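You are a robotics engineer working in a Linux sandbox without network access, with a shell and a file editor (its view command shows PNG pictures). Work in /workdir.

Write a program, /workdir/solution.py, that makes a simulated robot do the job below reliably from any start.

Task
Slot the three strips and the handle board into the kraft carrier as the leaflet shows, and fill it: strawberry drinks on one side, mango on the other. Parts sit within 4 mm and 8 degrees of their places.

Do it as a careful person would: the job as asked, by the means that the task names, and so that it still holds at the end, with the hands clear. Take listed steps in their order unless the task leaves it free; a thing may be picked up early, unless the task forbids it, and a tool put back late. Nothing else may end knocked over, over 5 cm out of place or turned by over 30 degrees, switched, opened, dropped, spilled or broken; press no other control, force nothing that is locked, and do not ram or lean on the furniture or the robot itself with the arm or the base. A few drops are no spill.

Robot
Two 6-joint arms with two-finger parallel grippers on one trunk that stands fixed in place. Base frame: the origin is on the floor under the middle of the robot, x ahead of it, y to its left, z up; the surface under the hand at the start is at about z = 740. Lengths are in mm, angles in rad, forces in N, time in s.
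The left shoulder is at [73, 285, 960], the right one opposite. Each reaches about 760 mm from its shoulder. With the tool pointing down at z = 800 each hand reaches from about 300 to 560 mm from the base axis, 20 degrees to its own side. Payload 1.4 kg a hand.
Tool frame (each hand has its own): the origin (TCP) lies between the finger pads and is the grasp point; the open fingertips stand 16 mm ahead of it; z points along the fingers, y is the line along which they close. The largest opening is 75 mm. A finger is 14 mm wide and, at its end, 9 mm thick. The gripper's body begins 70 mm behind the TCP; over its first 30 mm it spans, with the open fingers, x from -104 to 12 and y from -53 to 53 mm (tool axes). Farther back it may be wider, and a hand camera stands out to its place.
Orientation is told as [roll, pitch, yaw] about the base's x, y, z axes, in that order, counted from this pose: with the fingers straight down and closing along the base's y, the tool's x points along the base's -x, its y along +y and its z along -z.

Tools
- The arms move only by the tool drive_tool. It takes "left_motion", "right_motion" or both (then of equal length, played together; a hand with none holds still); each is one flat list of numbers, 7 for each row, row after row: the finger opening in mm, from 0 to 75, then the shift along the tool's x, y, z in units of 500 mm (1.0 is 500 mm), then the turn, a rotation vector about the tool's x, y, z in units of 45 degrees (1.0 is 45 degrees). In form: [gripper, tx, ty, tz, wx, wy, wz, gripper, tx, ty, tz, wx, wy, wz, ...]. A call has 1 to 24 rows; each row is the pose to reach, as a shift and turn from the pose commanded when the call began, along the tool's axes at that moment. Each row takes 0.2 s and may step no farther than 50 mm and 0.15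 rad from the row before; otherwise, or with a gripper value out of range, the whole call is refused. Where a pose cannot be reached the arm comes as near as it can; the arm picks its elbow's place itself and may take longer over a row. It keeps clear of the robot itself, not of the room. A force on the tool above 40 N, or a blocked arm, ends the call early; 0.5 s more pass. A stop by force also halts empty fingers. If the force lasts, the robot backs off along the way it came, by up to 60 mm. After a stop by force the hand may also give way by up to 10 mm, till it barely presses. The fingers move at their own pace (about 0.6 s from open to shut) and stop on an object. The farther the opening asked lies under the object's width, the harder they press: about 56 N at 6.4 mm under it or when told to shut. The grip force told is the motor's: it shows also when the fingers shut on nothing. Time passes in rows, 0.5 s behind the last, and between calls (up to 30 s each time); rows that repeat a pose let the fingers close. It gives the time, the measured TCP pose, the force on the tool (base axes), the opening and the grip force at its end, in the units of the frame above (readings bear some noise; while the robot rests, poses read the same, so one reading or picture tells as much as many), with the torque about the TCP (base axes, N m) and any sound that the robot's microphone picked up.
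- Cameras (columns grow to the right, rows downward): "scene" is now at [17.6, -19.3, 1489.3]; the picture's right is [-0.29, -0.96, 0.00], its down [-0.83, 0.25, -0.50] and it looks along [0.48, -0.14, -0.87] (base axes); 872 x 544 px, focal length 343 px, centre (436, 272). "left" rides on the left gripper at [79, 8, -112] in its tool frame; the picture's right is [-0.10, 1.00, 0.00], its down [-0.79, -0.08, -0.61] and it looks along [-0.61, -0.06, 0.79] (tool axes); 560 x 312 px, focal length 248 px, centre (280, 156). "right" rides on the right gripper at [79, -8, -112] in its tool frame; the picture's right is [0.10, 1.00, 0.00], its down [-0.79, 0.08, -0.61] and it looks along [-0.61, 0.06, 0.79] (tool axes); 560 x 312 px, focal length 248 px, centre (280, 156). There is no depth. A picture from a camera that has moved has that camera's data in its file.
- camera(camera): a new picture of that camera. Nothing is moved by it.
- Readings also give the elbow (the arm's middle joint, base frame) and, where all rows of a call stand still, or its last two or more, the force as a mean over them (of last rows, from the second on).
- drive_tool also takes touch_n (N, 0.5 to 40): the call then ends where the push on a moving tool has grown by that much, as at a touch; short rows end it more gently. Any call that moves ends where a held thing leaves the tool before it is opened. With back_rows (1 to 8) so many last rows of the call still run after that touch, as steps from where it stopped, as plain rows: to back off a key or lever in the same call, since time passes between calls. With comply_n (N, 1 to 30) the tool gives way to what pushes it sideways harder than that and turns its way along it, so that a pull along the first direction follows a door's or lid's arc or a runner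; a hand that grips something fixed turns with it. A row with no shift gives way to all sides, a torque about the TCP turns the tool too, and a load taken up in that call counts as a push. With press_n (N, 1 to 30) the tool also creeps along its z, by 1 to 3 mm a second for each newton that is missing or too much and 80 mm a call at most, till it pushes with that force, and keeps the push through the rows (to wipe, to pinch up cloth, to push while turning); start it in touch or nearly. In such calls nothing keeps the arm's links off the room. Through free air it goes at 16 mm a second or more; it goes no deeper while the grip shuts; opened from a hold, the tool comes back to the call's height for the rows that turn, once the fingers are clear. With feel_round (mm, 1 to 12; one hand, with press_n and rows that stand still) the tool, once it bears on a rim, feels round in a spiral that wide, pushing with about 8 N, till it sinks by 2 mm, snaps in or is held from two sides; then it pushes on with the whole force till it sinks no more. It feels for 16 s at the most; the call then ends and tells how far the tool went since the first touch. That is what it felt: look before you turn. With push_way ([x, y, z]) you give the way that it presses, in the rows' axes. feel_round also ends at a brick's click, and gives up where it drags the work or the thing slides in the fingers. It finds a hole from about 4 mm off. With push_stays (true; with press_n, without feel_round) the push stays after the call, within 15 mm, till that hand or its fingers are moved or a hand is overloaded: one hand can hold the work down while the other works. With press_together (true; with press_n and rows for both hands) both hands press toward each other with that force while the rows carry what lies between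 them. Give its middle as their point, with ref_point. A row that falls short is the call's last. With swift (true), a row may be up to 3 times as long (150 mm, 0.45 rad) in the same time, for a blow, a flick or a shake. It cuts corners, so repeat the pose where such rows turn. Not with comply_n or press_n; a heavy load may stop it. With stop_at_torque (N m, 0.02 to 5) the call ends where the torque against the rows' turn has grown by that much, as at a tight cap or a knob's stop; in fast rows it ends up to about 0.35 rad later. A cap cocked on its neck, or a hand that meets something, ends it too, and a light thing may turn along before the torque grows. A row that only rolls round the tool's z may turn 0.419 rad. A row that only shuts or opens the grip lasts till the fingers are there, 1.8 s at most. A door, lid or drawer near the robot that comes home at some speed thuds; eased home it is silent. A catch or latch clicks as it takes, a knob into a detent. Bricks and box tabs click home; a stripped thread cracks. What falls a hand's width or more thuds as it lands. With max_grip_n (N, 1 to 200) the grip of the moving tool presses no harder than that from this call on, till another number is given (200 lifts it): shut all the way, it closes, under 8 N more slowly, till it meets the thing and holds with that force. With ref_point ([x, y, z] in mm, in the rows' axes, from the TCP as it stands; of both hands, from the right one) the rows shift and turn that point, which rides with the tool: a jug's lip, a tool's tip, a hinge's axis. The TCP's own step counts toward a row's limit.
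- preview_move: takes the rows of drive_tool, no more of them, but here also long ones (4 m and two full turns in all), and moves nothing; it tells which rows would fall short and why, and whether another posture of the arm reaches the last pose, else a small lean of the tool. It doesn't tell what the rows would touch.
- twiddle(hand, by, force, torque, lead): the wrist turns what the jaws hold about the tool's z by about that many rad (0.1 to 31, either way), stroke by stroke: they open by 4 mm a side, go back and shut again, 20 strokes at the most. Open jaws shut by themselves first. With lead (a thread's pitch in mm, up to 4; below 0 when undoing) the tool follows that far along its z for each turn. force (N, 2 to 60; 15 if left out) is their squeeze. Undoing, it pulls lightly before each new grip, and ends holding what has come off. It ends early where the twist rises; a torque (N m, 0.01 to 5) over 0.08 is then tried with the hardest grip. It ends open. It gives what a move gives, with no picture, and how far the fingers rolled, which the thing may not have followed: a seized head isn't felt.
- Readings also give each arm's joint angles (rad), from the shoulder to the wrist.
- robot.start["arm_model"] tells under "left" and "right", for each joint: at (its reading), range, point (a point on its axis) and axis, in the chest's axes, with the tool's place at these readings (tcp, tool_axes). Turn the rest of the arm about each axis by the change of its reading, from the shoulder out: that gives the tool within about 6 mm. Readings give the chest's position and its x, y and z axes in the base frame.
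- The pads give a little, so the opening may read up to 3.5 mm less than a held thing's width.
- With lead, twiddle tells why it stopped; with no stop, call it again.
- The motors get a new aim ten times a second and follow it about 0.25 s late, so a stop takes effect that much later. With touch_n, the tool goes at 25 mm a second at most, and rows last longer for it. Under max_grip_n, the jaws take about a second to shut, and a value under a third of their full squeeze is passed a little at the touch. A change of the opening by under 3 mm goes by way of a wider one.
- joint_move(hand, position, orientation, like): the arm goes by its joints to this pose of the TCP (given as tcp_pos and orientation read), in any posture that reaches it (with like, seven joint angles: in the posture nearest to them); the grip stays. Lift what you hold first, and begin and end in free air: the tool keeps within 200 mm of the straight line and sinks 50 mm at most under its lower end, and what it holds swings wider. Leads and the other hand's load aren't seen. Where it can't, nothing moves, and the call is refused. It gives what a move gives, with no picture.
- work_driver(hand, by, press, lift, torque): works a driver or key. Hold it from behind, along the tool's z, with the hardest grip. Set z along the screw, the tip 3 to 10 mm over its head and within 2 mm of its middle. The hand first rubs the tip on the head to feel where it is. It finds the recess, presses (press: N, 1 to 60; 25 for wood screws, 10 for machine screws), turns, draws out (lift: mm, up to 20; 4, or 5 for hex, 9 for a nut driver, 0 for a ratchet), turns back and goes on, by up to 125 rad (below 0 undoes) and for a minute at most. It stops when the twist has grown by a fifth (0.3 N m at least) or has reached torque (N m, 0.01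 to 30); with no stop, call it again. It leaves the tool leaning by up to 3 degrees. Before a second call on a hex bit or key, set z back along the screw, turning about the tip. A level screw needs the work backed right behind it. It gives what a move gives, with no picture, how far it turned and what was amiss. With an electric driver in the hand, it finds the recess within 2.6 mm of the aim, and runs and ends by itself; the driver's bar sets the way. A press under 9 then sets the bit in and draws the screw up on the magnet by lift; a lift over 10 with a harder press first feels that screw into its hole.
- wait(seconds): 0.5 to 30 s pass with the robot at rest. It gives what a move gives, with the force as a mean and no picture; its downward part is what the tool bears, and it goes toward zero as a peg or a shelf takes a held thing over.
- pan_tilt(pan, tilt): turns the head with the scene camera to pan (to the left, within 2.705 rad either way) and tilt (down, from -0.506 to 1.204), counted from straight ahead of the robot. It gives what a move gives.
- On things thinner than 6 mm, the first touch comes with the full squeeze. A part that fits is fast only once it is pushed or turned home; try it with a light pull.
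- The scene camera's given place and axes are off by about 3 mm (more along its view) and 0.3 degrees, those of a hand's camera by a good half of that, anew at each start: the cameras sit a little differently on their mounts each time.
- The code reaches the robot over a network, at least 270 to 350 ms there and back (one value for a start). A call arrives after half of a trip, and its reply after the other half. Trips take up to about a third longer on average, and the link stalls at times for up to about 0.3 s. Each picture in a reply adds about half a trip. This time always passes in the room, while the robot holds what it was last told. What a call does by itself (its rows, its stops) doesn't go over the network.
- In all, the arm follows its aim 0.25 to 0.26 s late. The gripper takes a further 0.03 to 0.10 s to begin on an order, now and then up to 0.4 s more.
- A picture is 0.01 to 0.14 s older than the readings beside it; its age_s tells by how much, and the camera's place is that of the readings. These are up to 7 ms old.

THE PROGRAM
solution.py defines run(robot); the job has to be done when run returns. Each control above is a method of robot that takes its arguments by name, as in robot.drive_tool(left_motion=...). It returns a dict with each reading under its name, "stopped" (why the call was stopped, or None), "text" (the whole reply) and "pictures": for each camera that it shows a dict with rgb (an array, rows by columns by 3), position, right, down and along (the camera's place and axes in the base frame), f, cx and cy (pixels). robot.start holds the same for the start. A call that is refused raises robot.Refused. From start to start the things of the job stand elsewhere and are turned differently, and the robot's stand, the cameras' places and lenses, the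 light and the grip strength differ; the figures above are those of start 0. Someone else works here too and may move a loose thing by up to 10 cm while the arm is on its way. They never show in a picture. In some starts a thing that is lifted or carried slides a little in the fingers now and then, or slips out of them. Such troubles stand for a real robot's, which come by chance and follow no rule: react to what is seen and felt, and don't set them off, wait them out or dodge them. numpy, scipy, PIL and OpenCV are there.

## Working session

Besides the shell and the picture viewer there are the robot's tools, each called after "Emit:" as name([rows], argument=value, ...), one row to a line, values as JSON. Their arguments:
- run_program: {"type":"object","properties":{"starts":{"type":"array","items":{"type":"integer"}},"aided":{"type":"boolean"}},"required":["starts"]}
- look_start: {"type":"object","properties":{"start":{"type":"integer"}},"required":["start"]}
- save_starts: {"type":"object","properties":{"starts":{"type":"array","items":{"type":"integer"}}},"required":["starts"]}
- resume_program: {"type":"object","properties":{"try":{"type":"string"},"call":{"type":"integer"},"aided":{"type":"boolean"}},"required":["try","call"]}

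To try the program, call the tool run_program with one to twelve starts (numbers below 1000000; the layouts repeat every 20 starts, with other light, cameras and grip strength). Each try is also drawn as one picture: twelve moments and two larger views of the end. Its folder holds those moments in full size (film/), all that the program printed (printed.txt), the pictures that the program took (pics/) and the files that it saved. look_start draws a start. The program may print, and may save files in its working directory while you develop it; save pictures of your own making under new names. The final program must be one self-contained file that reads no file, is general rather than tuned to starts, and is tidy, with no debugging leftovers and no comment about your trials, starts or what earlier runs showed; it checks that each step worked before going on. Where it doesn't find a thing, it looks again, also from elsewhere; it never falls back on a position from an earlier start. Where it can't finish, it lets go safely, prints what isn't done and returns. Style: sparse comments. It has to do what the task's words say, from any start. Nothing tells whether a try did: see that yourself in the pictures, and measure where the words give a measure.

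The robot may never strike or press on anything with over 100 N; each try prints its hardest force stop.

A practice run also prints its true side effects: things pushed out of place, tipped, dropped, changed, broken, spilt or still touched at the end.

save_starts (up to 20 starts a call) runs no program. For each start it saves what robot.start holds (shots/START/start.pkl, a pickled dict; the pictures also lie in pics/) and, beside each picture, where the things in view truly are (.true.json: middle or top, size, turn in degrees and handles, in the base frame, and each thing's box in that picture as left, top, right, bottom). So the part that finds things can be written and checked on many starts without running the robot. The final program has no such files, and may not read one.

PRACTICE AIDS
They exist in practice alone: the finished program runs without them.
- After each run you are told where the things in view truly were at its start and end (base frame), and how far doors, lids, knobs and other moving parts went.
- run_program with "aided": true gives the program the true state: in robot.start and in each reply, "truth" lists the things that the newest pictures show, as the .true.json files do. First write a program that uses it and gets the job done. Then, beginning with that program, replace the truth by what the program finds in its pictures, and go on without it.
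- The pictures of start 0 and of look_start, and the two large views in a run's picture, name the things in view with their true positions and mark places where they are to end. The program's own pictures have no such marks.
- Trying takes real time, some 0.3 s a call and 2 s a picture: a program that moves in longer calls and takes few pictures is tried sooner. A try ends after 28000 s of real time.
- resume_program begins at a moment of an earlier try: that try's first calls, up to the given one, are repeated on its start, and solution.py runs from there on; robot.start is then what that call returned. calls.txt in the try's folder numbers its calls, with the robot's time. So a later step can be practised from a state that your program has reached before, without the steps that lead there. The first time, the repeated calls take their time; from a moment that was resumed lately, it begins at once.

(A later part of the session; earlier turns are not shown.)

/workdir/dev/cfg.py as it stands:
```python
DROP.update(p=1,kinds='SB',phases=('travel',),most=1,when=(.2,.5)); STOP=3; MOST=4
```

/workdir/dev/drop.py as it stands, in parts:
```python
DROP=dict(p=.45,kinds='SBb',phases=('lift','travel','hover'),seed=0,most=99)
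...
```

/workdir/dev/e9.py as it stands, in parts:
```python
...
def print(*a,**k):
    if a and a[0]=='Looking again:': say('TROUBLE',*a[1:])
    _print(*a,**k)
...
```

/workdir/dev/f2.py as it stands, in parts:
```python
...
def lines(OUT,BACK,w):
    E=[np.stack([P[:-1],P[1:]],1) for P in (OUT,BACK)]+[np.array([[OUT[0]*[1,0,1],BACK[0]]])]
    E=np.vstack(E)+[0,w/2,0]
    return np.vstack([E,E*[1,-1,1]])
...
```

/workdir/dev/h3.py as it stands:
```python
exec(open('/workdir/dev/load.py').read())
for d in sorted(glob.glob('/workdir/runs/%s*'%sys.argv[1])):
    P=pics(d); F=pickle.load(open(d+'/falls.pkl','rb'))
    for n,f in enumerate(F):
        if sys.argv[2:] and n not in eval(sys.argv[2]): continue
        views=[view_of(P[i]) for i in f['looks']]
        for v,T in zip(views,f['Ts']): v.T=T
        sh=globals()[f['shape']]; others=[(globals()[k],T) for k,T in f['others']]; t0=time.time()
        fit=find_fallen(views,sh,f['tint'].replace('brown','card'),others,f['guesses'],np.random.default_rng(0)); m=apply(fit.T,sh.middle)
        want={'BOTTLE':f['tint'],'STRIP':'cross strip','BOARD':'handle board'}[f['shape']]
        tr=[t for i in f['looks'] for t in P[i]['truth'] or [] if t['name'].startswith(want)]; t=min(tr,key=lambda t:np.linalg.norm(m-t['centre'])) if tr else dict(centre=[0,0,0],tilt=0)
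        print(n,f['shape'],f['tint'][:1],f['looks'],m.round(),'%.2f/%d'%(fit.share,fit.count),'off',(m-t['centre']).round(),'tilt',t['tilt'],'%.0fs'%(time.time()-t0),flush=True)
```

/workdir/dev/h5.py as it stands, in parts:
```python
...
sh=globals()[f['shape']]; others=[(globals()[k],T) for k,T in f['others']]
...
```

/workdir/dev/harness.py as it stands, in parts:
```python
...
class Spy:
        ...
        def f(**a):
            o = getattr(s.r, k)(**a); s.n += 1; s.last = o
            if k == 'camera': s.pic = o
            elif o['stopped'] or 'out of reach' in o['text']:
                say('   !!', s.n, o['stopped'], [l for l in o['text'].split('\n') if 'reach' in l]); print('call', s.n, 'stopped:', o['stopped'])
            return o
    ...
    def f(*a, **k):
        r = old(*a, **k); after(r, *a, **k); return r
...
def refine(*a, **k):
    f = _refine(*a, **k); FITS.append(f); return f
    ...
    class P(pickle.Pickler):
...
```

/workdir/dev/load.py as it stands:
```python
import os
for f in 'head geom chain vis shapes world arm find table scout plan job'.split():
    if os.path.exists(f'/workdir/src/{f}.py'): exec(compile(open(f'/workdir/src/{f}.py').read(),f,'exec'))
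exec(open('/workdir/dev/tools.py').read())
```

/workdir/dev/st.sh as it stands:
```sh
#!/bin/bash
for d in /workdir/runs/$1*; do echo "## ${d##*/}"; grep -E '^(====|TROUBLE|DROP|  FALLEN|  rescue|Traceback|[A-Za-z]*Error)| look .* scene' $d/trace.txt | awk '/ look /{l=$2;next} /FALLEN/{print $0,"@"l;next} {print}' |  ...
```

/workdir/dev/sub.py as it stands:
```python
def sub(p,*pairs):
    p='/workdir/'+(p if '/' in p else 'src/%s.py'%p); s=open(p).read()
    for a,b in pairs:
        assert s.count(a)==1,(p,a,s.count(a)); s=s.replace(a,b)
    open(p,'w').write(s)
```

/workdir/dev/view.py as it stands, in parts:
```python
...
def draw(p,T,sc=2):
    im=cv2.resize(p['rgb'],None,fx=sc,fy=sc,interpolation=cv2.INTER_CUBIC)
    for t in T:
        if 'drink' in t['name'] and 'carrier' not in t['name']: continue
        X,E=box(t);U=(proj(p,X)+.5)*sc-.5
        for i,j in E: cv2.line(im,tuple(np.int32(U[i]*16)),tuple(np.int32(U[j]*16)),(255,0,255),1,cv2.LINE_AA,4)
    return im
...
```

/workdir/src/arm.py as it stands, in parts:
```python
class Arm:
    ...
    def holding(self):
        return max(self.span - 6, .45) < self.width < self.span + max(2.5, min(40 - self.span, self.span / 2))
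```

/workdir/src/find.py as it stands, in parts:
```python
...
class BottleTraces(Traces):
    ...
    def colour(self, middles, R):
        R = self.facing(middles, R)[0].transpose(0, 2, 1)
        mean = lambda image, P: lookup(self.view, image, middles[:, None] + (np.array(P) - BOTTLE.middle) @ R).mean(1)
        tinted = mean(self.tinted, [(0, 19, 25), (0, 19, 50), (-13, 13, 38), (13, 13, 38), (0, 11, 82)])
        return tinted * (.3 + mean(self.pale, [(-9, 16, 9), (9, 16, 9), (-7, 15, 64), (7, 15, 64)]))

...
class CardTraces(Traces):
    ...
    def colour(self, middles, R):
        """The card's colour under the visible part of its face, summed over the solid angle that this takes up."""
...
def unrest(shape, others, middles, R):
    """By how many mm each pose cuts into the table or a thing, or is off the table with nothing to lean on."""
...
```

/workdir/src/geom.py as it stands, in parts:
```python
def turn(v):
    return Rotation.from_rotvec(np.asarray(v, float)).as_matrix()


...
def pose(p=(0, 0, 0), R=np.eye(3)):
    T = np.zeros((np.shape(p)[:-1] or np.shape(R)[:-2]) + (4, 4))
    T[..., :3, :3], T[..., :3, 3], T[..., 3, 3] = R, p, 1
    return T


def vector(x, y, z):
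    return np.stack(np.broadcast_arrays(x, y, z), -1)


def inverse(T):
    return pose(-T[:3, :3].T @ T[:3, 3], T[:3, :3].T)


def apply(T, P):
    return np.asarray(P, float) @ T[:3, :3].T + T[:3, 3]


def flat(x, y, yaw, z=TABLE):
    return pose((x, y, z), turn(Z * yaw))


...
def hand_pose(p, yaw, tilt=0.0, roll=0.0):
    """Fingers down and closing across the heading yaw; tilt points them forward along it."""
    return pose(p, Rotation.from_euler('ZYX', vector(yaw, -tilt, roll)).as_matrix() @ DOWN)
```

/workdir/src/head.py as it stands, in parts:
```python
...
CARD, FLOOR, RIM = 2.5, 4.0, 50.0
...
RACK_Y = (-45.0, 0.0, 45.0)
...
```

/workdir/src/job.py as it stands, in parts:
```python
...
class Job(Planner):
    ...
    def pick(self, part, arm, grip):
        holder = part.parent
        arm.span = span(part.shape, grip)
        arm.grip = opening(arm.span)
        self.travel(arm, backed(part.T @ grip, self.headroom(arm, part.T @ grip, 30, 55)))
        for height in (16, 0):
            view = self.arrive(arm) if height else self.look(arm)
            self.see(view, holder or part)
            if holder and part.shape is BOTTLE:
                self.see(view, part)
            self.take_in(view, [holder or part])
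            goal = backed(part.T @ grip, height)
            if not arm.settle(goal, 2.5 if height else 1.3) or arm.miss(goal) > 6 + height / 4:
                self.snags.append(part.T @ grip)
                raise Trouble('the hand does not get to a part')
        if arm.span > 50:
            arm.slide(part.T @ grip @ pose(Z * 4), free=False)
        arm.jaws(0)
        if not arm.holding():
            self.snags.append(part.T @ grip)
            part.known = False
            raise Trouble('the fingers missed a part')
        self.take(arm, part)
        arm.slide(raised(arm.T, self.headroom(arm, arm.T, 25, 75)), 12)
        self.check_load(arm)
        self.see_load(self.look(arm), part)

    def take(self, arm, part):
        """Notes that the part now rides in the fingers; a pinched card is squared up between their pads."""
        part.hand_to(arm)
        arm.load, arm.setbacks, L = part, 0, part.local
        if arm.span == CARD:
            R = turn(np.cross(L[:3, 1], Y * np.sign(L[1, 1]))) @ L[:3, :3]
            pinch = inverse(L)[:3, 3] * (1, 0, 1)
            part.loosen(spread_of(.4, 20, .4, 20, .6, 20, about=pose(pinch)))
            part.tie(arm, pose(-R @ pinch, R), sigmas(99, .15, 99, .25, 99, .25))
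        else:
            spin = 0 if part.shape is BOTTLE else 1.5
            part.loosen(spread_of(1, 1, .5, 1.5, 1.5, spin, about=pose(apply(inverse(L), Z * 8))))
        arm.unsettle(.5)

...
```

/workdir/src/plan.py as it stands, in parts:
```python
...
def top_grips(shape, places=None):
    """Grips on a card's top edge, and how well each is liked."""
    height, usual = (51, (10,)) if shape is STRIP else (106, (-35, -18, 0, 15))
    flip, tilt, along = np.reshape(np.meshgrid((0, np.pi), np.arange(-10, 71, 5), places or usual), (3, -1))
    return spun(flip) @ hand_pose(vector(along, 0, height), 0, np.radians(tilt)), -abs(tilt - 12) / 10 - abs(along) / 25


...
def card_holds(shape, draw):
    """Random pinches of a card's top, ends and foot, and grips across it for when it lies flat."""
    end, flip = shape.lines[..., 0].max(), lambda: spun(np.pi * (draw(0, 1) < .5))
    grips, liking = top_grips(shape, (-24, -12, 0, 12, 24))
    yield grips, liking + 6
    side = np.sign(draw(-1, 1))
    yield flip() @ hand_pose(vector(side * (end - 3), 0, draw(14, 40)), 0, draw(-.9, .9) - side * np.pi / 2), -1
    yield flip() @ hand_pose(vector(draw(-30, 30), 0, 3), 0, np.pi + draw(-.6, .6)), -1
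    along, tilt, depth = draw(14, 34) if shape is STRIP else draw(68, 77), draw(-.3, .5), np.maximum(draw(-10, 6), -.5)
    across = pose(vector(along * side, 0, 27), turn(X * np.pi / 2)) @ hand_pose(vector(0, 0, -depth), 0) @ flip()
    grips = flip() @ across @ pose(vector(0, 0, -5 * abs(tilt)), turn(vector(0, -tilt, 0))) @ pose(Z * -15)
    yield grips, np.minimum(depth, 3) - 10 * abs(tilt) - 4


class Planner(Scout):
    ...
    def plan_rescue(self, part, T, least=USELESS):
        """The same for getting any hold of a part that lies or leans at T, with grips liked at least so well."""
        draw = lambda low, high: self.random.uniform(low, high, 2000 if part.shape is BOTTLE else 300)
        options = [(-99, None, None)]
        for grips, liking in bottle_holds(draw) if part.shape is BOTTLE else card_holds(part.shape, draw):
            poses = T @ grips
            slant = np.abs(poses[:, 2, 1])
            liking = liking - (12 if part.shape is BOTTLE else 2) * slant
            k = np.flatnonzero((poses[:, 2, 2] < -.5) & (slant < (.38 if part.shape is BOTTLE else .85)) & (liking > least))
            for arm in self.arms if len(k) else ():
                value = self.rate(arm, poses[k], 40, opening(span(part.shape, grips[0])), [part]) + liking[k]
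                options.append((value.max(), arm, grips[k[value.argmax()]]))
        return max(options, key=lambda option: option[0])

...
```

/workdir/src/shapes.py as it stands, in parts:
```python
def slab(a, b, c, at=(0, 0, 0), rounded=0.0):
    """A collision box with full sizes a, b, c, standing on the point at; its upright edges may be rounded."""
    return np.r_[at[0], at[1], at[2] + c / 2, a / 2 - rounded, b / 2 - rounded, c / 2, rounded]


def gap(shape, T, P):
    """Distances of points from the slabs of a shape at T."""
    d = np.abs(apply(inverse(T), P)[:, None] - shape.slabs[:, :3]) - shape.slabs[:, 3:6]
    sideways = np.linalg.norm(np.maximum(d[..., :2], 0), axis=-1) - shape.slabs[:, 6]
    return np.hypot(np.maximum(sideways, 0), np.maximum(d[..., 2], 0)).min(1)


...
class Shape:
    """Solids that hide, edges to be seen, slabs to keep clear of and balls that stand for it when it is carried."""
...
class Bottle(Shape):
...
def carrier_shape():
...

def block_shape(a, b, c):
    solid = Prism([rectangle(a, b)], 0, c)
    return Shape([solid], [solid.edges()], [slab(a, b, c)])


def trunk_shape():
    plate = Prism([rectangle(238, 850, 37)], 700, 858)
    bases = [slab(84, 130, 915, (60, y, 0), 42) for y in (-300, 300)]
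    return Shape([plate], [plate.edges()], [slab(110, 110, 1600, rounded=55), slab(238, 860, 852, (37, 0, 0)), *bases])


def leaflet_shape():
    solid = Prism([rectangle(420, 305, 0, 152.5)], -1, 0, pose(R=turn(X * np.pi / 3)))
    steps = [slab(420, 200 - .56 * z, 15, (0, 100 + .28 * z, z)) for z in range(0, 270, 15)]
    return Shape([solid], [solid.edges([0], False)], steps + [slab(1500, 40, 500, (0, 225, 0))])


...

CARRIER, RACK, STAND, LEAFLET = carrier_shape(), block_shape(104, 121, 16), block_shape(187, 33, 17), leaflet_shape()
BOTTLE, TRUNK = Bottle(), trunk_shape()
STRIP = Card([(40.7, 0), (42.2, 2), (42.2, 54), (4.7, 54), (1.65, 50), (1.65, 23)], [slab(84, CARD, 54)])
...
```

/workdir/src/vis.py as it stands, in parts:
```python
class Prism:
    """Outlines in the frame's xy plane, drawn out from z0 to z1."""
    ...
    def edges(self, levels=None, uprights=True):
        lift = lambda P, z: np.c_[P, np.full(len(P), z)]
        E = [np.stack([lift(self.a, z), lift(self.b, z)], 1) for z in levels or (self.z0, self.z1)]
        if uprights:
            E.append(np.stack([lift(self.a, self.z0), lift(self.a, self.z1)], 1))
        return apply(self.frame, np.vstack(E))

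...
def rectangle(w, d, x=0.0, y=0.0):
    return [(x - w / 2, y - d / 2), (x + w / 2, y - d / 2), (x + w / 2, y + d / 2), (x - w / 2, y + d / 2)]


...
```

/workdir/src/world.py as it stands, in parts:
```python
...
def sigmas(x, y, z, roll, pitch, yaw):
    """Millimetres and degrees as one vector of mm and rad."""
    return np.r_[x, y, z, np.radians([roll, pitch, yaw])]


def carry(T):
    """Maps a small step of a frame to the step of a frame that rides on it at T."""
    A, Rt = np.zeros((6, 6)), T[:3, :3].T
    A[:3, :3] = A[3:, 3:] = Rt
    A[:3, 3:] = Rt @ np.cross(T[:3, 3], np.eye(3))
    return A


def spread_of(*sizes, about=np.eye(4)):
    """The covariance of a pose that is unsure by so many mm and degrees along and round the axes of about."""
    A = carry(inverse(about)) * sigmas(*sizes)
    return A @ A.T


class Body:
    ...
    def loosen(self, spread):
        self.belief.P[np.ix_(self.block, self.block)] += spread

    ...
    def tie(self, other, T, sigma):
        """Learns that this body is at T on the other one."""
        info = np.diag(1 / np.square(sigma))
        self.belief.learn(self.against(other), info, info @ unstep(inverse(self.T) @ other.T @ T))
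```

```bash
cd /workdir; cp -r src old/src_g; echo "DROP.update(p=1,kinds='B',phases=('travel','lift'),most=1,when=(.2,.9)); STOP=4; MOST=4" > dev/cfg.py; dev/mk
```

```text
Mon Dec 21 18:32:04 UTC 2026
```

Emit:
run_program(starts=[32,33,34,35], aided=true)

```text
start 32: the program ran to its end; ended at 354 s after 159 calls; force stops 0; side effects: none; picture: runs/033_start32/film.png
truly, at the start (base frame, mm): kraft drinks carrier middle [261.0, -89.0, 765.0], turned -90.0 degrees; cross strip middle [270.0, 85.0, 771.0], turned -90.0 degrees; cross strip middle [315.0, 85.0, 771.0], turned -90.0 degrees; cross strip middle [360.0, 85.0, 771.0], turned -90.0 degrees; handle board middle [437.0, 30.0, 798.0], turned -90.0 degrees; strawberry drink middle [255.0, -256.0, 782.0], turned 36.0 degrees; strawberry drink middle [371.0, -151.0, 782.0], turned 165.0 degrees; strawberry drink middle [247.0, -355.0, 782.0], turned -93.0 degrees; strawberry drink middle [434.0, -162.0, 782.0], turned -80.0 degrees; mango drink middle [408.0, -233.0, 782.0], turned -121.0 degrees; mango drink middle [560.0, -304.0, 782.0], turned -102.0 degrees; mango drink middle [322.0, -217.0, 782.0], turned 171.0 degrees; mango drink middle [345.0, -311.0, 782.0], turned -147.0 degrees; double-sided tape roll middle [295.0, -475.0, 752.0], turned -90.0 degrees; narrow hub middle [415.0, -500.0, 793.0], turned -90.0 degrees; leaflet middle [579.0, -39.0, 873.0], turned -90.0 degrees
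truly, at the end (base frame, mm): kraft drinks carrier middle [260.0, -86.0, 765.0], turned -90.0 degrees; cross strip middle [260.0, -43.0, 771.0], turned 1.0 degrees; cross strip middle [259.0, -86.0, 771.0], turned 0.0 degrees; cross strip middle [260.0, -130.0, 771.0], turned 1.0 degrees; handle board middle [332.0, -46.0, 778.0], turned -80.0 degrees; strawberry drink middle [255.0, -256.0, 782.0], turned 36.0 degrees; strawberry drink middle [371.0, -151.0, 782.0], turned 165.0 degrees; strawberry drink middle [247.0, -355.0, 782.0], turned -93.0 degrees; strawberry drink middle [434.0, -162.0, 782.0], turned -80.0 degrees; mango drink middle [408.0, -233.0, 782.0], turned -121.0 degrees; mango drink middle [560.0, -304.0, 782.0], turned -102.0 degrees; mango drink middle [322.0, -217.0, 782.0], turned 171.0 degrees; mango drink middle [345.0, -311.0, 782.0], turned -147.0 degrees; double-sided tape roll middle [295.0, -475.0, 752.0], turned -90.0 degrees; narrow hub middle [415.0, -500.0, 793.0], turned -90.0 degrees; tape dispenser middle [324.0, -640.0, 785.0], turned -90.0 degrees
inject travel call 130
Looking again: a part slipped out of the fingers
Looking again: the next part is not to be seen, or out of reach
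Looking again: the next part is not to be seen, or out of reach
Looking again: the next part is not to be seen, or out of reach
seated 3 cpu 105

start 33: the program ran to its end; ended at 784 s after 172 calls; force stops 0; side effects: none; picture: runs/033_start33/film.png
truly, at the start (base frame, mm): kraft drinks carrier middle [318.0, -33.0, 765.0], turned -89.0 degrees; cross strip middle [320.0, 135.0, 771.0], turned -90.0 degrees; cross strip middle [365.0, 135.0, 771.0], turned -90.0 degrees; cross strip middle [410.0, 135.0, 771.0], turned -90.0 degrees; handle board middle [487.0, 80.0, 798.0], turned -90.0 degrees; strawberry drink middle [321.0, -183.0, 782.0], turned -81.0 degrees; strawberry drink middle [391.0, -335.0, 782.0], turned -86.0 degrees; strawberry drink middle [267.0, -319.0, 782.0], turned -96.0 degrees; strawberry drink middle [465.0, -273.0, 782.0], turned 105.0 degrees; mango drink middle [316.0, -263.0, 782.0], turned -89.0 degrees; mango drink middle [391.0, -258.0, 782.0], turned 32.0 degrees; mango drink middle [478.0, -55.0, 782.0], turned -18.0 degrees; mango drink middle [441.0, -142.0, 782.0], turned 110.0 degrees; double-sided tape roll middle [345.0, -425.0, 752.0], turned -90.0 degrees; narrow hub middle [465.0, -450.0, 793.0], turned -90.0 degrees; leaflet middle [621.0, -91.0, 873.0], turned -91.0 degrees
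truly, at the end (base frame, mm): kraft drinks carrier middle [316.0, -30.0, 765.0], turned -88.0 degrees; cross strip middle [315.0, 14.0, 771.0], turned 2.0 degrees; cross strip middle [317.0, -30.0, 771.0], turned 2.0 degrees; cross strip middle [317.0, -73.0, 771.0], turned 2.0 degrees; handle board middle [489.0, 78.0, 798.0], turned -90.0 degrees; strawberry drink middle [321.0, -183.0, 782.0], turned -81.0 degrees; strawberry drink middle [391.0, -335.0, 782.0], turned -86.0 degrees; strawberry drink middle [267.0, -319.0, 782.0], turned -96.0 degrees; strawberry drink middle [465.0, -273.0, 782.0], turned 105.0 degrees; mango drink middle [316.0, -263.0, 782.0], turned -89.0 degrees; mango drink middle [391.0, -258.0, 782.0], turned 32.0 degrees; mango drink middle [478.0, -55.0, 782.0], turned -18.0 degrees; mango drink middle [441.0, -142.0, 782.0], turned 110.0 degrees; double-sided tape roll middle [345.0, -425.0, 752.0], turned -90.0 degrees; leaflet middle [621.0, -91.0, 873.0], turned -91.0 degrees; narrow hub middle [465.0, -450.0, 793.0], turned -90.0 degrees
truly, parts that move: light switch rocker turns from -7 (shut) to 7 (open) degrees: 7 at the start, 7 to 7 on the way, 7 at the end
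inject lift call 108
Looking again: a part slipped out of the fingers
Looking again: the next part is not to be seen, or out of reach
Looking again: the next part is not to be seen, or out of reach
Looking again: the next part is not to be seen, or out of reach
seated 3 cpu 488

start 34: the program ran to its end; ended at 358 s after 151 calls; force stops 0; side effects: none; picture: runs/033_start34/film.png
truly, at the start (base frame, mm): kraft drinks carrier middle [309.0, -100.0, 765.0], turned -90.0 degrees; cross strip middle [270.0, 85.0, 771.0], turned -90.0 degrees; cross strip middle [315.0, 85.0, 771.0], turned -90.0 degrees; cross strip middle [360.0, 85.0, 771.0], turned -90.0 degrees; handle board middle [437.0, 30.0, 798.0], turned -90.0 degrees; strawberry drink middle [266.0, -263.0, 782.0], turned -106.0 degrees; strawberry drink middle [419.0, -103.0, 782.0], turned 84.0 degrees; strawberry drink middle [254.0, -382.0, 782.0], turned 43.0 degrees; strawberry drink middle [394.0, -10.0, 782.0], turned 89.0 degrees; mango drink middle [403.0, -205.0, 782.0], turned 37.0 degrees; mango drink middle [333.0, -320.0, 782.0], turned -17.0 degrees; mango drink middle [408.0, -356.0, 782.0], turned 122.0 degrees; mango drink middle [418.0, -280.0, 782.0], turned 11.0 degrees; leaflet middle [576.0, -131.0, 873.0], turned -91.0 degrees; double-sided tape roll middle [295.0, -475.0, 752.0], turned -90.0 degrees; narrow hub middle [415.0, -500.0, 793.0], turned -90.0 degrees
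truly, at the end (base frame, mm): kraft drinks carrier middle [308.0, -99.0, 765.0], turned -90.0 degrees; cross strip middle [308.0, -56.0, 771.0], turned 0.0 degrees; cross strip middle [308.0, -99.0, 771.0], turned 0.0 degrees; cross strip middle [308.0, -143.0, 771.0], turned 180.0 degrees; handle board middle [308.0, -100.0, 798.0], turned -90.0 degrees; strawberry drink middle [266.0, -263.0, 782.0], turned -106.0 degrees; strawberry drink middle [419.0, -103.0, 782.0], turned 84.0 degrees; strawberry drink middle [394.0, -10.0, 782.0], turned 89.0 degrees; mango drink middle [403.0, -205.0, 782.0], turned 37.0 degrees; mango drink middle [333.0, -320.0, 782.0], turned -17.0 degrees; mango drink middle [408.0, -356.0, 782.0], turned 122.0 degrees; mango drink middle [418.0, -280.0, 782.0], turned 11.0 degrees; leaflet middle [576.0, -131.0, 873.0], turned -91.0 degrees; double-sided tape roll middle [295.0, -475.0, 752.0], turned -90.0 degrees; narrow hub middle [415.0, -500.0, 793.0], turned -90.0 degrees
inject travel call 110
Looking again: a part slipped out of the fingers
seated 4 cpu 114

start 35: the program ran to its end; ended at 374 s after 167 calls; force stops 0; side effects: none; picture: runs/033_start35/film.png
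truly, at the start (base frame, mm): kraft drinks carrier middle [291.0, -92.0, 765.0], turned 126.0 degrees; cross strip middle [270.0, 85.0, 771.0], turned -90.0 degrees; cross strip middle [315.0, 85.0, 771.0], turned -90.0 degrees; cross strip middle [360.0, 85.0, 771.0], turned -90.0 degrees; handle board middle [437.0, 30.0, 798.0], turned -90.0 degrees; strawberry drink middle [401.0, -271.0, 782.0], turned 16.0 degrees; strawberry drink middle [427.0, -400.0, 782.0], turned 50.0 degrees; strawberry drink middle [264.0, -365.0, 782.0], turned 179.0 degrees; strawberry drink middle [330.0, -257.0, 782.0], turned -127.0 degrees; mango drink middle [255.0, -258.0, 782.0], turned -88.0 degrees; mango drink middle [429.0, -120.0, 782.0], turned -16.0 degrees; mango drink middle [330.0, -348.0, 782.0], turned 73.0 degrees; mango drink middle [419.0, -211.0, 782.0], turned -172.0 degrees; narrow hub middle [415.0, -500.0, 793.0], turned -90.0 degrees; double-sided tape roll middle [295.0, -475.0, 752.0], turned -90.0 degrees; leaflet middle [567.0, -88.0, 873.0], turned -90.0 degrees
truly, at the end (base frame, mm): kraft drinks carrier middle [292.0, -93.0, 765.0], turned 126.0 degrees; cross strip middle [267.0, -58.0, 771.0], turned 36.0 degrees; cross strip middle [292.0, -93.0, 771.0], turned 36.0 degrees; cross strip middle [318.0, -129.0, 771.0], turned -144.0 degrees; handle board middle [292.0, -94.0, 798.0], turned -54.0 degrees; strawberry drink middle [401.0, -271.0, 782.0], turned 16.0 degrees; strawberry drink middle [427.0, -400.0, 782.0], turned 50.0 degrees; strawberry drink middle [264.0, -365.0, 782.0], turned 179.0 degrees; strawberry drink middle [330.0, -257.0, 782.0], turned -127.0 degrees; mango drink middle [255.0, -258.0, 782.0], turned -88.0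 degrees; mango drink middle [431.0, -120.0, 782.0], turned -17.0 degrees; mango drink middle [330.0, -348.0, 782.0], turned 73.0 degrees; mango drink middle [419.0, -211.0, 782.0], turned -172.0 degrees; leaflet middle [567.0, -88.0, 873.0], turned -90.0 degrees; double-sided tape roll middle [295.0, -475.0, 752.0], turned -90.0 degrees
inject travel call 125
Looking again: a part slipped out of the fingers
seated 4 cpu 98
```

```bash
cd /workdir; dev/st.sh 033
```

```text
## 033_start32
PICK strip0 l; INSERT strip0 l; PICK strip1 l; INSERT strip1 l; PICK strip2 l; INSERT strip2 l; PICK board l; INSERT board l; DROP (('travel'), 0.3603162801274188) 4 13
TROUBLE a part slipped out of the fingers
 FALLEN BOARD card 1 [329.6 -44.7 782.1] axis [-0.8 -0.2 0.6] 0.79/79 truth off 5 cpu 5 @45
 FALLEN BOARD card 2 [331.4 -45.1 779.2] axis [-0.8 -0.2 0.5] 0.82/188 truth off 2 cpu 10 @45
 rescue -94.4 left [ 0. 0. 106.]
TROUBLE the next part is not to be seen, or out of reach
 rescue -94.1 left [ 0. 0. 106.]
TROUBLE the next part is not to be seen, or out of reach
 rescue -92.9 right [-12. 0. 106.]
TROUBLE the next part is not to be seen, or out of reach

## 033_start33
PICK strip0 l; INSERT strip0 l; PICK strip1 l; INSERT strip1 l; PICK strip2 l; INSERT strip2 l; PICK board l; DROP (('lift'), 0.597642242127166) 4 7
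TROUBLE a part slipped out of the fingers
 FALLEN BOARD card 1 [523.5 86. 784.8] axis [1. 0.2 0.1] 0.55/75 truth off 38 cpu 18 @34
 FALLEN BOARD card 2 [479.8 79.4 811.4] axis [-0.1 -0. 1. ] 0.39/172 truth off 16 cpu 23 @34
 FALLEN BOARD card 3 [481.1 83.4 811.4] axis [-0.1 -0. 1. ] 0.31/194 truth off 16 cpu 47 @34
 FALLEN BOARD card 4 [529.5 81.2 775.4] axis [ 1. -0. 0.1] 0.41/78 truth off 47 cpu 35 @34
 FALLEN BOARD card 5 [535.3 82.4 761.3] axis [ 1. -0.1 -0. ] 0.18/78 truth off 59 cpu 28 @34
 FALLEN BOARD card 6 [487.5 78.1 809.4] axis [-0. -0. 1.] 0.26/150 truth off 11 cpu 26 @34
TROUBLE the next part is not to be seen, or out of reach
 FALLEN BOARD card 1 [515.8 83.4 768.6] axis [ 0.9 0.1 -0.4] 0.54/65 truth off 40 cpu 5 @40
 FALLEN BOARD card 2 [534.3 82.8 774.5] axis [ 1. -0. 0.2] 0.28/138 truth off 51 cpu 12 @40
 FALLEN BOARD card 3 [482.3 81.7 810.6] axis [-0.1 -0. 1. ] 0.32/175 truth off 15 cpu 17 @40
 FALLEN BOARD card 4 [531.2 81.9 775.6] axis [1. 0. 0.2] 0.41/52 truth off 48 cpu 19 @40
 FALLEN BOARD card 5 [534.6 83.7 768.7] axis [1. 0. 0.1] 0.36/105 truth off 55 cpu 25 @40
 FALLEN BOARD card 6 [535. 85. 769.7] axis [1. 0. 0.1] 0.28/126 truth off 54 cpu 26 @40
TROUBLE the next part is not to be seen, or out of reach
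 FALLEN BOARD card 1 [509.4 84.2 778.5] axis [ 0.9 0.1 -0.4] 0.54/68 truth off 29 cpu 4 @48
 FALLEN BOARD card 2 [500.6 85.7 792.4] axis [ 0. -0. 1.] 0.39/113 truth off 15 cpu 11 @48
 FALLEN BOARD card 3 [538.5 83.3 765.5] axis [1. 0. 0.1] 0.30/117 truth off 59 cpu 18 @48
 FALLEN BOARD card 4 [526.3 78. 755. ] axis [ 0.9 -0.1 -0.3] 0.29/38 truth off 57 cpu 19 @48
 FALLEN BOARD card 5 [509.8 81.7 770.5] axis [ 1. 0.1 -0.2] 0.07/62 truth off 35 cpu 31 @48
 FALLEN BOARD card 6 [487.5 85.7 810.7] axis [-0.1 0.1 1. ] 0.29/155 truth off 15 cpu 23 @48
TROUBLE the next part is not to be seen, or out of reach

## 033_start34
PICK strip0 l; INSERT strip0 l; PICK strip1 l; INSERT strip1 l; PICK strip2 r; INSERT strip2 r; PICK board l; INSERT board l; DROP (('travel'), 0.870926949517294) 10 12
TROUBLE a part slipped out of the fingers
 FALLEN BOARD card 1 [ 299.7 -104.3 841.2] axis [-0. 0.1 1. ] 0.70/65 truth off 15 cpu 8 @35
 FALLEN BOARD card 2 [ 302. -107.4 831.2] axis [0. 0.2 1. ] 0.77/209 truth off 9 cpu 7 @35
PICK board l; INSERT board l; 
## 033_start35
PICK strip0 l; INSERT strip0 l; PICK strip1 l; INSERT strip1 l; PICK strip2 r; INSERT strip2 r; PICK board l; INSERT board l; DROP (('travel'), 0.37812233363780534) 4 13
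TROUBLE a part slipped out of the fingers
 FALLEN BOARD card 1 [355.8 -64.8 787.3] axis [-0.6 -0.2 0.8] 0.75/67 truth off 8 cpu 6 @35
 FALLEN BOARD card 2 [356.1 -64. 786. ] axis [-0.6 -0.2 0.8] 0.86/172 truth off 7 cpu 8 @35
 rescue 13.4 left [-12. 0. 106.]
PICK board l; INSERT board l; 
```

```bash
cd /workdir; python dev/h5.py 033_start33 1; cat >> dev/h5.py <<'E'
for T in f['guesses']:
    m,R=apply(T,[sh.middle]),T[None,:3,:3]; root = carry(pose(-sh.middle)) * sigmas(1.5, 1.5, 1.5, 2, 2, 2)
    print('guess',m[0].round(),'col',np.array([t.colour(m,R)[0] for t in tr]),'unrest %.1f'%unrest(sh,others,m,R)[0],[(round(x.share,2),x.count) for x in (refine(v,sh,T,T,root,others,(3,2)) for v in views)])
E
python dev/h5.py 033_start33 1 | tail -4
```

```text
[479.  80. 811.] [-0.14 -0.03  0.99] col [0.31 0.38] edge [0.1  0.09] unrest 0.0
[530.  83. 777.] [ 0.99 -0.01  0.11] col [0.44 0.35] edge [0.03 0.01] unrest 1.5
[505.  82. 787.] [ 0.94  0.07 -0.33] col [0.38 0.27] edge [0.06 0.02] unrest 0.0
[528.  96. 779.] [ 0.98 -0.16  0.08] col [0.34 0.33] edge [0.01 0.05] unrest 0.0
[523.  84. 759.] [ 0.94  0.04 -0.34] col [0.36 0.25] edge [0.08 0.02] unrest 0.0
[517.  89. 769.] [ 0.93  0.21 -0.29] col [0.38 0.27] edge [0.06 0.03] unrest 1.5
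[493.  83. 792.] [0.16 0.   0.99] col [0.37 0.42] edge [0.1  0.02] unrest 7.5
[518.  65. 794.] [0.98 0.19 0.12] col [0.32 0.3 ] edge [0.02 0.03] unrest 0.0
[482.15  80.41 809.3 ] [-0.12 -0.04  0.99] 0.4070438763330539 155
[482.15  80.41 809.3 ] [-0.12 -0.04  0.99] 0.4070438763330539 155
guess [487.  81. 799.] col [0.33 0.36] unrest 21.0 [(np.float64(0.75), 54), (np.float64(0.41), 121)]
guess [319. -28. 798.] col [-0.4  0. ] unrest 0.0 [(np.float64(0.22), 71), (0.0, 0)]
guess [523.  86. 785.] col [0.42 0.34] unrest 3.0 [(np.float64(0.55), 75), (np.float64(0.18), 164)]
```

View /workdir/tmp/a.png

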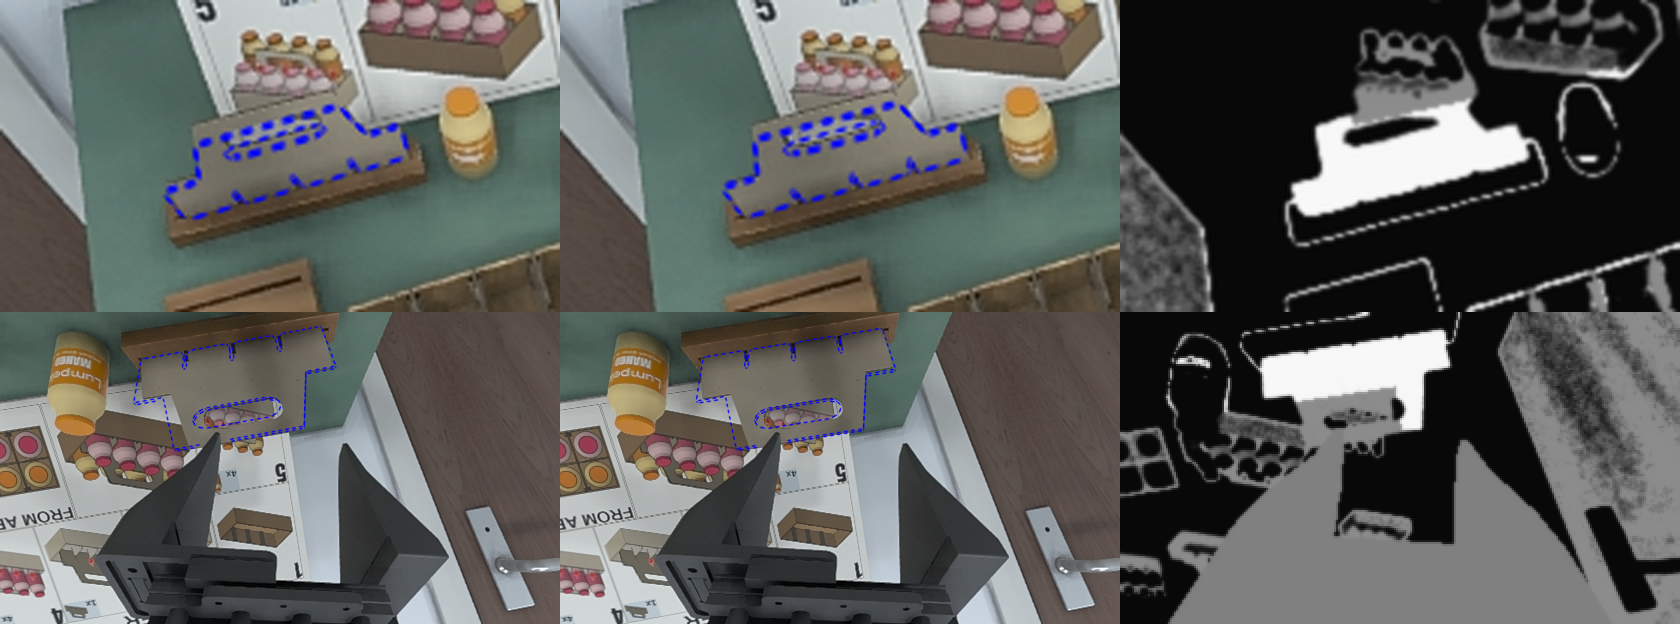

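```bash
cd /workdir; python - <<'E'
exec(open('dev/sub.py').read())
sub('shapes',('''def block_shape(a, b, c):
    solid = Prism([rectangle(a, b)], 0, c)
    return Shape([solid], [solid.edges()], [slab(a, b, c)])
''','''def block_shape(a, b, c, grooves=()):
    solid, sides = Prism([rectangle(a, b)], 0, c), [-b / 2, *(y + d for y in grooves for d in (-3, 3)), b / 2]
    bars = [slab(a, high - low, c, (0, (low + high) / 2, 0)) for low, high in zip(sides[::2], sides[1::2])]
    return Shape([solid], [solid.edges()], [slab(a, b, 2), *bars])
'''),
("CARRIER, RACK, STAND, LEAFLET = carrier_shape(), block_shape(104, 121, 16), block_shape(187, 33, 17), leaflet_shape()\nBOTTLE, TRUNK = Bottle(), trunk_shape()",
 "CARRIER, RACK, STAND = carrier_shape(), block_shape(104, 121, 16, RACK_Y), block_shape(187, 33, 17, [0])\nBOTTLE, LEAFLET, TRUNK = Bottle(), leaflet_shape(), trunk_shape()"))
s=open('src/plan.py').read()
a=s.index("    grips, liking = top_grips(shape, (-24, -12, 0, 12, 24))"); b=s.index("    along, tilt, depth =")
s=s[:a]+'''    side, along, tilt = np.sign(draw(-1, 1)), draw(8, 28), draw(-.2, 1.2)
    top = (side * along, shape.lines[..., 2].max() - 2.5, tilt, 6 - 5 * abs(tilt - .2) - along / 25)
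    ends = (side * (end - 3), draw(14, 40), draw(-.9, .9) - side * np.pi / 2, -1)
    for x, z, tilt, liking in (top, ends, (draw(-30, 30), 3, np.pi + draw(-.6, .6), -1)):
        skew = draw(-.6, .6) * (draw(0, 1) < .7)
        grips = flip() @ hand_pose(vector(x, 0, z), 0, tilt) @ pose(Z * 6, turn(vector(skew, 0, 0))) @ pose(Z * -6)
        yield grips, liking - 10 * abs(skew)
'''+s[b:]
s=s.replace("2000 if part.shape is BOTTLE else 300","2000 if part.shape is BOTTLE else 800")
s=s.replace('''"""Random pinches of a card's top, ends and foot, and grips across it for when it lies flat."""''','''"""Random pinches of a card's top, ends and foot, square or askew, and grips across it for when it lies flat."""''')
open('src/plan.py','w').write(s)
sub('job',("""        if not arm.holding():
            self.snags""","""        if not (arm.holding() or arm.span == CARD < arm.width):
            self.snags"""),
("""            part.loosen(spread_of(.4, 20, .4, 20, .6, 20, about=pose(pinch)))
            part.tie(arm, pose(-R @ pinch, R), sigmas(99, .15, 99, .25, 99, .25))
""","""            part.local, skew = pose(-R @ pinch, R), 1 + 10 * np.linalg.norm(L[::2, 1]) ** 2
            part.loosen(spread_of(.4 * skew, 20, .4 * skew, 20, .6 * skew, 20, about=pose(pinch)))
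            part.tie(arm, part.local, sigmas(99, .15, 99, .25, 99, .25))
"""))
E
python dev/h3.py 033_start33 'range(0,4)'; grep -E "CHECKPOINT|TROUBLE" runs/033_start32/trace.txt | tail -9
```

```text
0 BOARD c [34] [486.  80. 809.] 0.66/67 off [-3.  2. 11.] tilt 5 7s
1 BOARD c [34, 35] [490.  83. 800.] 0.75/128 off [1. 5. 2.] tilt 5 15s
2 BOARD c [34, 35, 36] [490.  84. 797.] 0.61/155 off [ 1.  6. -1.] tilt 5 22s
3 BOARD c [34, 35, 36, 37] [491.  83. 799.] 0.72/59 off [2. 5. 1.] tilt 5 37s
CHECKPOINT 141 cpu 89
TROUBLE the next part is not to be seen, or out of reach
CHECKPOINT 141 cpu 90
CHECKPOINT 152 cpu 100
TROUBLE the next part is not to be seen, or out of reach
CHECKPOINT 152 cpu 100
CHECKPOINT 159 cpu 105
TROUBLE the next part is not to be seen, or out of reach
CHECKPOINT 159 cpu 105
```

```bash
cd /workdir; python -m cProfile -s cumtime dev/h3.py 033_start33 '[2]' | head -32 | cut -c1-130; cat > dev/cfg.py <<'E'
DROP.update(p=0); STOP=4; MOST=4
RESUME='/workdir/runs/033_start32/state152.pkl'
def HOOK(j): j.troubles=1
E
dev/mk
```

```text
2 BOARD c [34, 35, 36] [490.  84. 797.] 0.61/155 off [ 1.  6. -1.] tilt 5 20s
         1191756 function calls (1170070 primitive calls) in 21.130 seconds

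   Ordered by: cumulative time

   ncalls  tottime  percall  cumtime  percall filename:lineno(function)
    533/1    0.015    0.000   21.132   21.132 {built-in method builtins.exec}
        1    0.001    0.001   21.132   21.132 h3.py:1(<module>)
        1    0.002    0.002   19.811   19.811 find:313(find_fallen)
        1    0.019    0.019   16.012   16.012 find:280(likely_poses)
       23    0.002    0.000   14.910    0.648 find:285(score)
       44    1.176    0.027   12.930    0.294 find:263(unrest)
      748    6.652    0.009   11.064    0.015 shapes:8(gap)
     8497    2.304    0.000    4.891    0.001 _linalg.py:2623(norm)
    21444    3.483    0.000    3.483    0.000 {method 'reduce' of 'numpy.ufunc' objects}
       72    0.007    0.000    3.077    0.043 __init__.py:1(<module>)
        3    0.004    0.001    2.375    0.792 find:241(__init__)
       78    0.003    0.000    2.109    0.027 find:259(likeness)
       44    0.001    0.000    1.965    0.045 {built-in method builtins.sum}
       92    0.000    0.000    1.953    0.021 find:287(<genexpr>)
      150    0.663    0.004    1.727    0.012 find:250(colour)
        3    0.033    0.011    1.701    0.567 find:181(__init__)
        8    0.002    0.000    1.563    0.195 functools.py:1009(__get__)
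        3    0.806    0.269    1.449    0.483 vis:149(slopes)
       21    0.001    0.000    1.313    0.063 find:319(judged)
      210    0.187    0.001    1.271    0.006 vis:53(hidden)
       63    0.063    0.001    1.265    0.020 vis:198(refine)
        1    0.001    0.001    1.184    1.184 <string>:1(<module>)
    11285    1.147    0.000    1.154    0.000 geom:25(apply)
    639/4    0.013    0.000    1.104    0.276 <frozen importlib._bootstrap>:1349(_find_and_load)
    637/4    0.005    0.000    1.103    0.276 <frozen importlib._bootstrap>:1304(_find_and_load_unlocked)
    609/5    0.004    0.000    1.097    0.219 <frozen importlib._bootstrap>:911(_load_unlocked)
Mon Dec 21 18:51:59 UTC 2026
```

Emit:
resume_program(try="033_start32", call=152, aided=true)

```text
start 32: the program ran to its end; ended at 420 s after 38 calls; force stops 0; side effects: none; picture: runs/034_start32/film.png
truly, at the start (base frame, mm): kraft drinks carrier middle [261.0, -89.0, 765.0], turned -90.0 degrees; cross strip middle [270.0, 85.0, 771.0], turned -90.0 degrees; cross strip middle [315.0, 85.0, 771.0], turned -90.0 degrees; cross strip middle [360.0, 85.0, 771.0], turned -90.0 degrees; handle board middle [437.0, 30.0, 798.0], turned -90.0 degrees; strawberry drink middle [255.0, -256.0, 782.0], turned 36.0 degrees; strawberry drink middle [371.0, -151.0, 782.0], turned 165.0 degrees; strawberry drink middle [247.0, -355.0, 782.0], turned -93.0 degrees; strawberry drink middle [434.0, -162.0, 782.0], turned -80.0 degrees; mango drink middle [408.0, -233.0, 782.0], turned -121.0 degrees; mango drink middle [560.0, -304.0, 782.0], turned -102.0 degrees; mango drink middle [322.0, -217.0, 782.0], turned 171.0 degrees; mango drink middle [345.0, -311.0, 782.0],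 turned -147.0 degrees; double-sided tape roll middle [295.0, -475.0, 752.0], turned -90.0 degrees; narrow hub middle [415.0, -500.0, 793.0], turned -90.0 degrees; leaflet middle [579.0, -39.0, 873.0], turned -90.0 degrees
truly, at the end (base frame, mm): kraft drinks carrier middle [260.0, -87.0, 765.0], turned -90.0 degrees; cross strip middle [259.0, -44.0, 771.0], turned 0.0 degrees; cross strip middle [259.0, -87.0, 771.0], turned 0.0 degrees; cross strip middle [260.0, -131.0, 771.0], turned 0.0 degrees; handle board middle [260.0, -88.0, 798.0], turned -90.0 degrees; strawberry drink middle [255.0, -256.0, 782.0], turned 36.0 degrees; strawberry drink middle [371.0, -151.0, 782.0], turned 165.0 degrees; strawberry drink middle [247.0, -355.0, 782.0], turned -93.0 degrees; strawberry drink middle [434.0, -162.0, 782.0], turned -80.0 degrees; mango drink middle [408.0, -233.0, 782.0], turned -121.0 degrees; mango drink middle [560.0, -304.0, 782.0], turned -102.0 degrees; mango drink middle [322.0, -217.0, 782.0], turned 171.0 degrees; mango drink middle [345.0, -311.0, 782.0], turned -147.0 degrees; leaflet middle [579.0, -39.0, 873.0], turned -90.0 degrees; light switch rocker middle [670.0, 0.0, 1193.0], turned to 7.0 degrees (shut -7.0, open 7.0); double-sided tape roll middle [295.0, -475.0, 752.0], turned -90.0 degrees
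truly, parts that move: light switch rocker turns from -7 (shut) to 7 (open) degrees: 7 at the start, 7 to 7 on the way, 7 at the end; door lever turns from 0 (shut) to 40 (open) degrees: -0 at the start, -0 to -0 on the way, -0 at the end
seated 4 cpu 27
```

```bash
cd /workdir; ls runs | tail -1; dev/st.sh 035
```

```text
034_start32
## 035*

grep: /workdir/runs/035*/trace.txt: No such file or directory
```

```bash
cd /workdir; python - <<'E'
exec(open('dev/sub.py').read())
sub('shapes',('''    d = np.abs(apply(inverse(T), P)[:, None] - shape.slabs[:, :3]) - shape.slabs[:, 3:6]
    sideways = np.linalg.norm(np.maximum(d[..., :2], 0), axis=-1) - shape.slabs[:, 6]
    return np.hypot(np.maximum(sideways, 0), np.maximum(d[..., 2], 0)).min(1)
''','''    slabs, P = shape.slabs.T[..., None].astype(np.float32), apply(inverse(T), P).T.astype(np.float32, order='C')
    x, y, z = np.maximum(np.abs(P[:, None] - slabs[:3]) - slabs[3:6], 0) ** 2
    return np.sqrt((np.maximum(np.sqrt(x + y) - slabs[6], 0) ** 2 + z).min(0))
'''))
E
python dev/h3.py 033_start33 '[2]'; echo "DROP.update(p=.28,kinds='SBb',phases=('travel','lift'),when=(.15,.9)); MOST=5" > dev/cfg.py; dev/mk
```

```text
2 BOARD c [34, 35, 36] [490.  84. 797.] 0.61/155 off [ 1.  6. -1.] tilt 5 10s
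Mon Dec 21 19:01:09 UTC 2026
```

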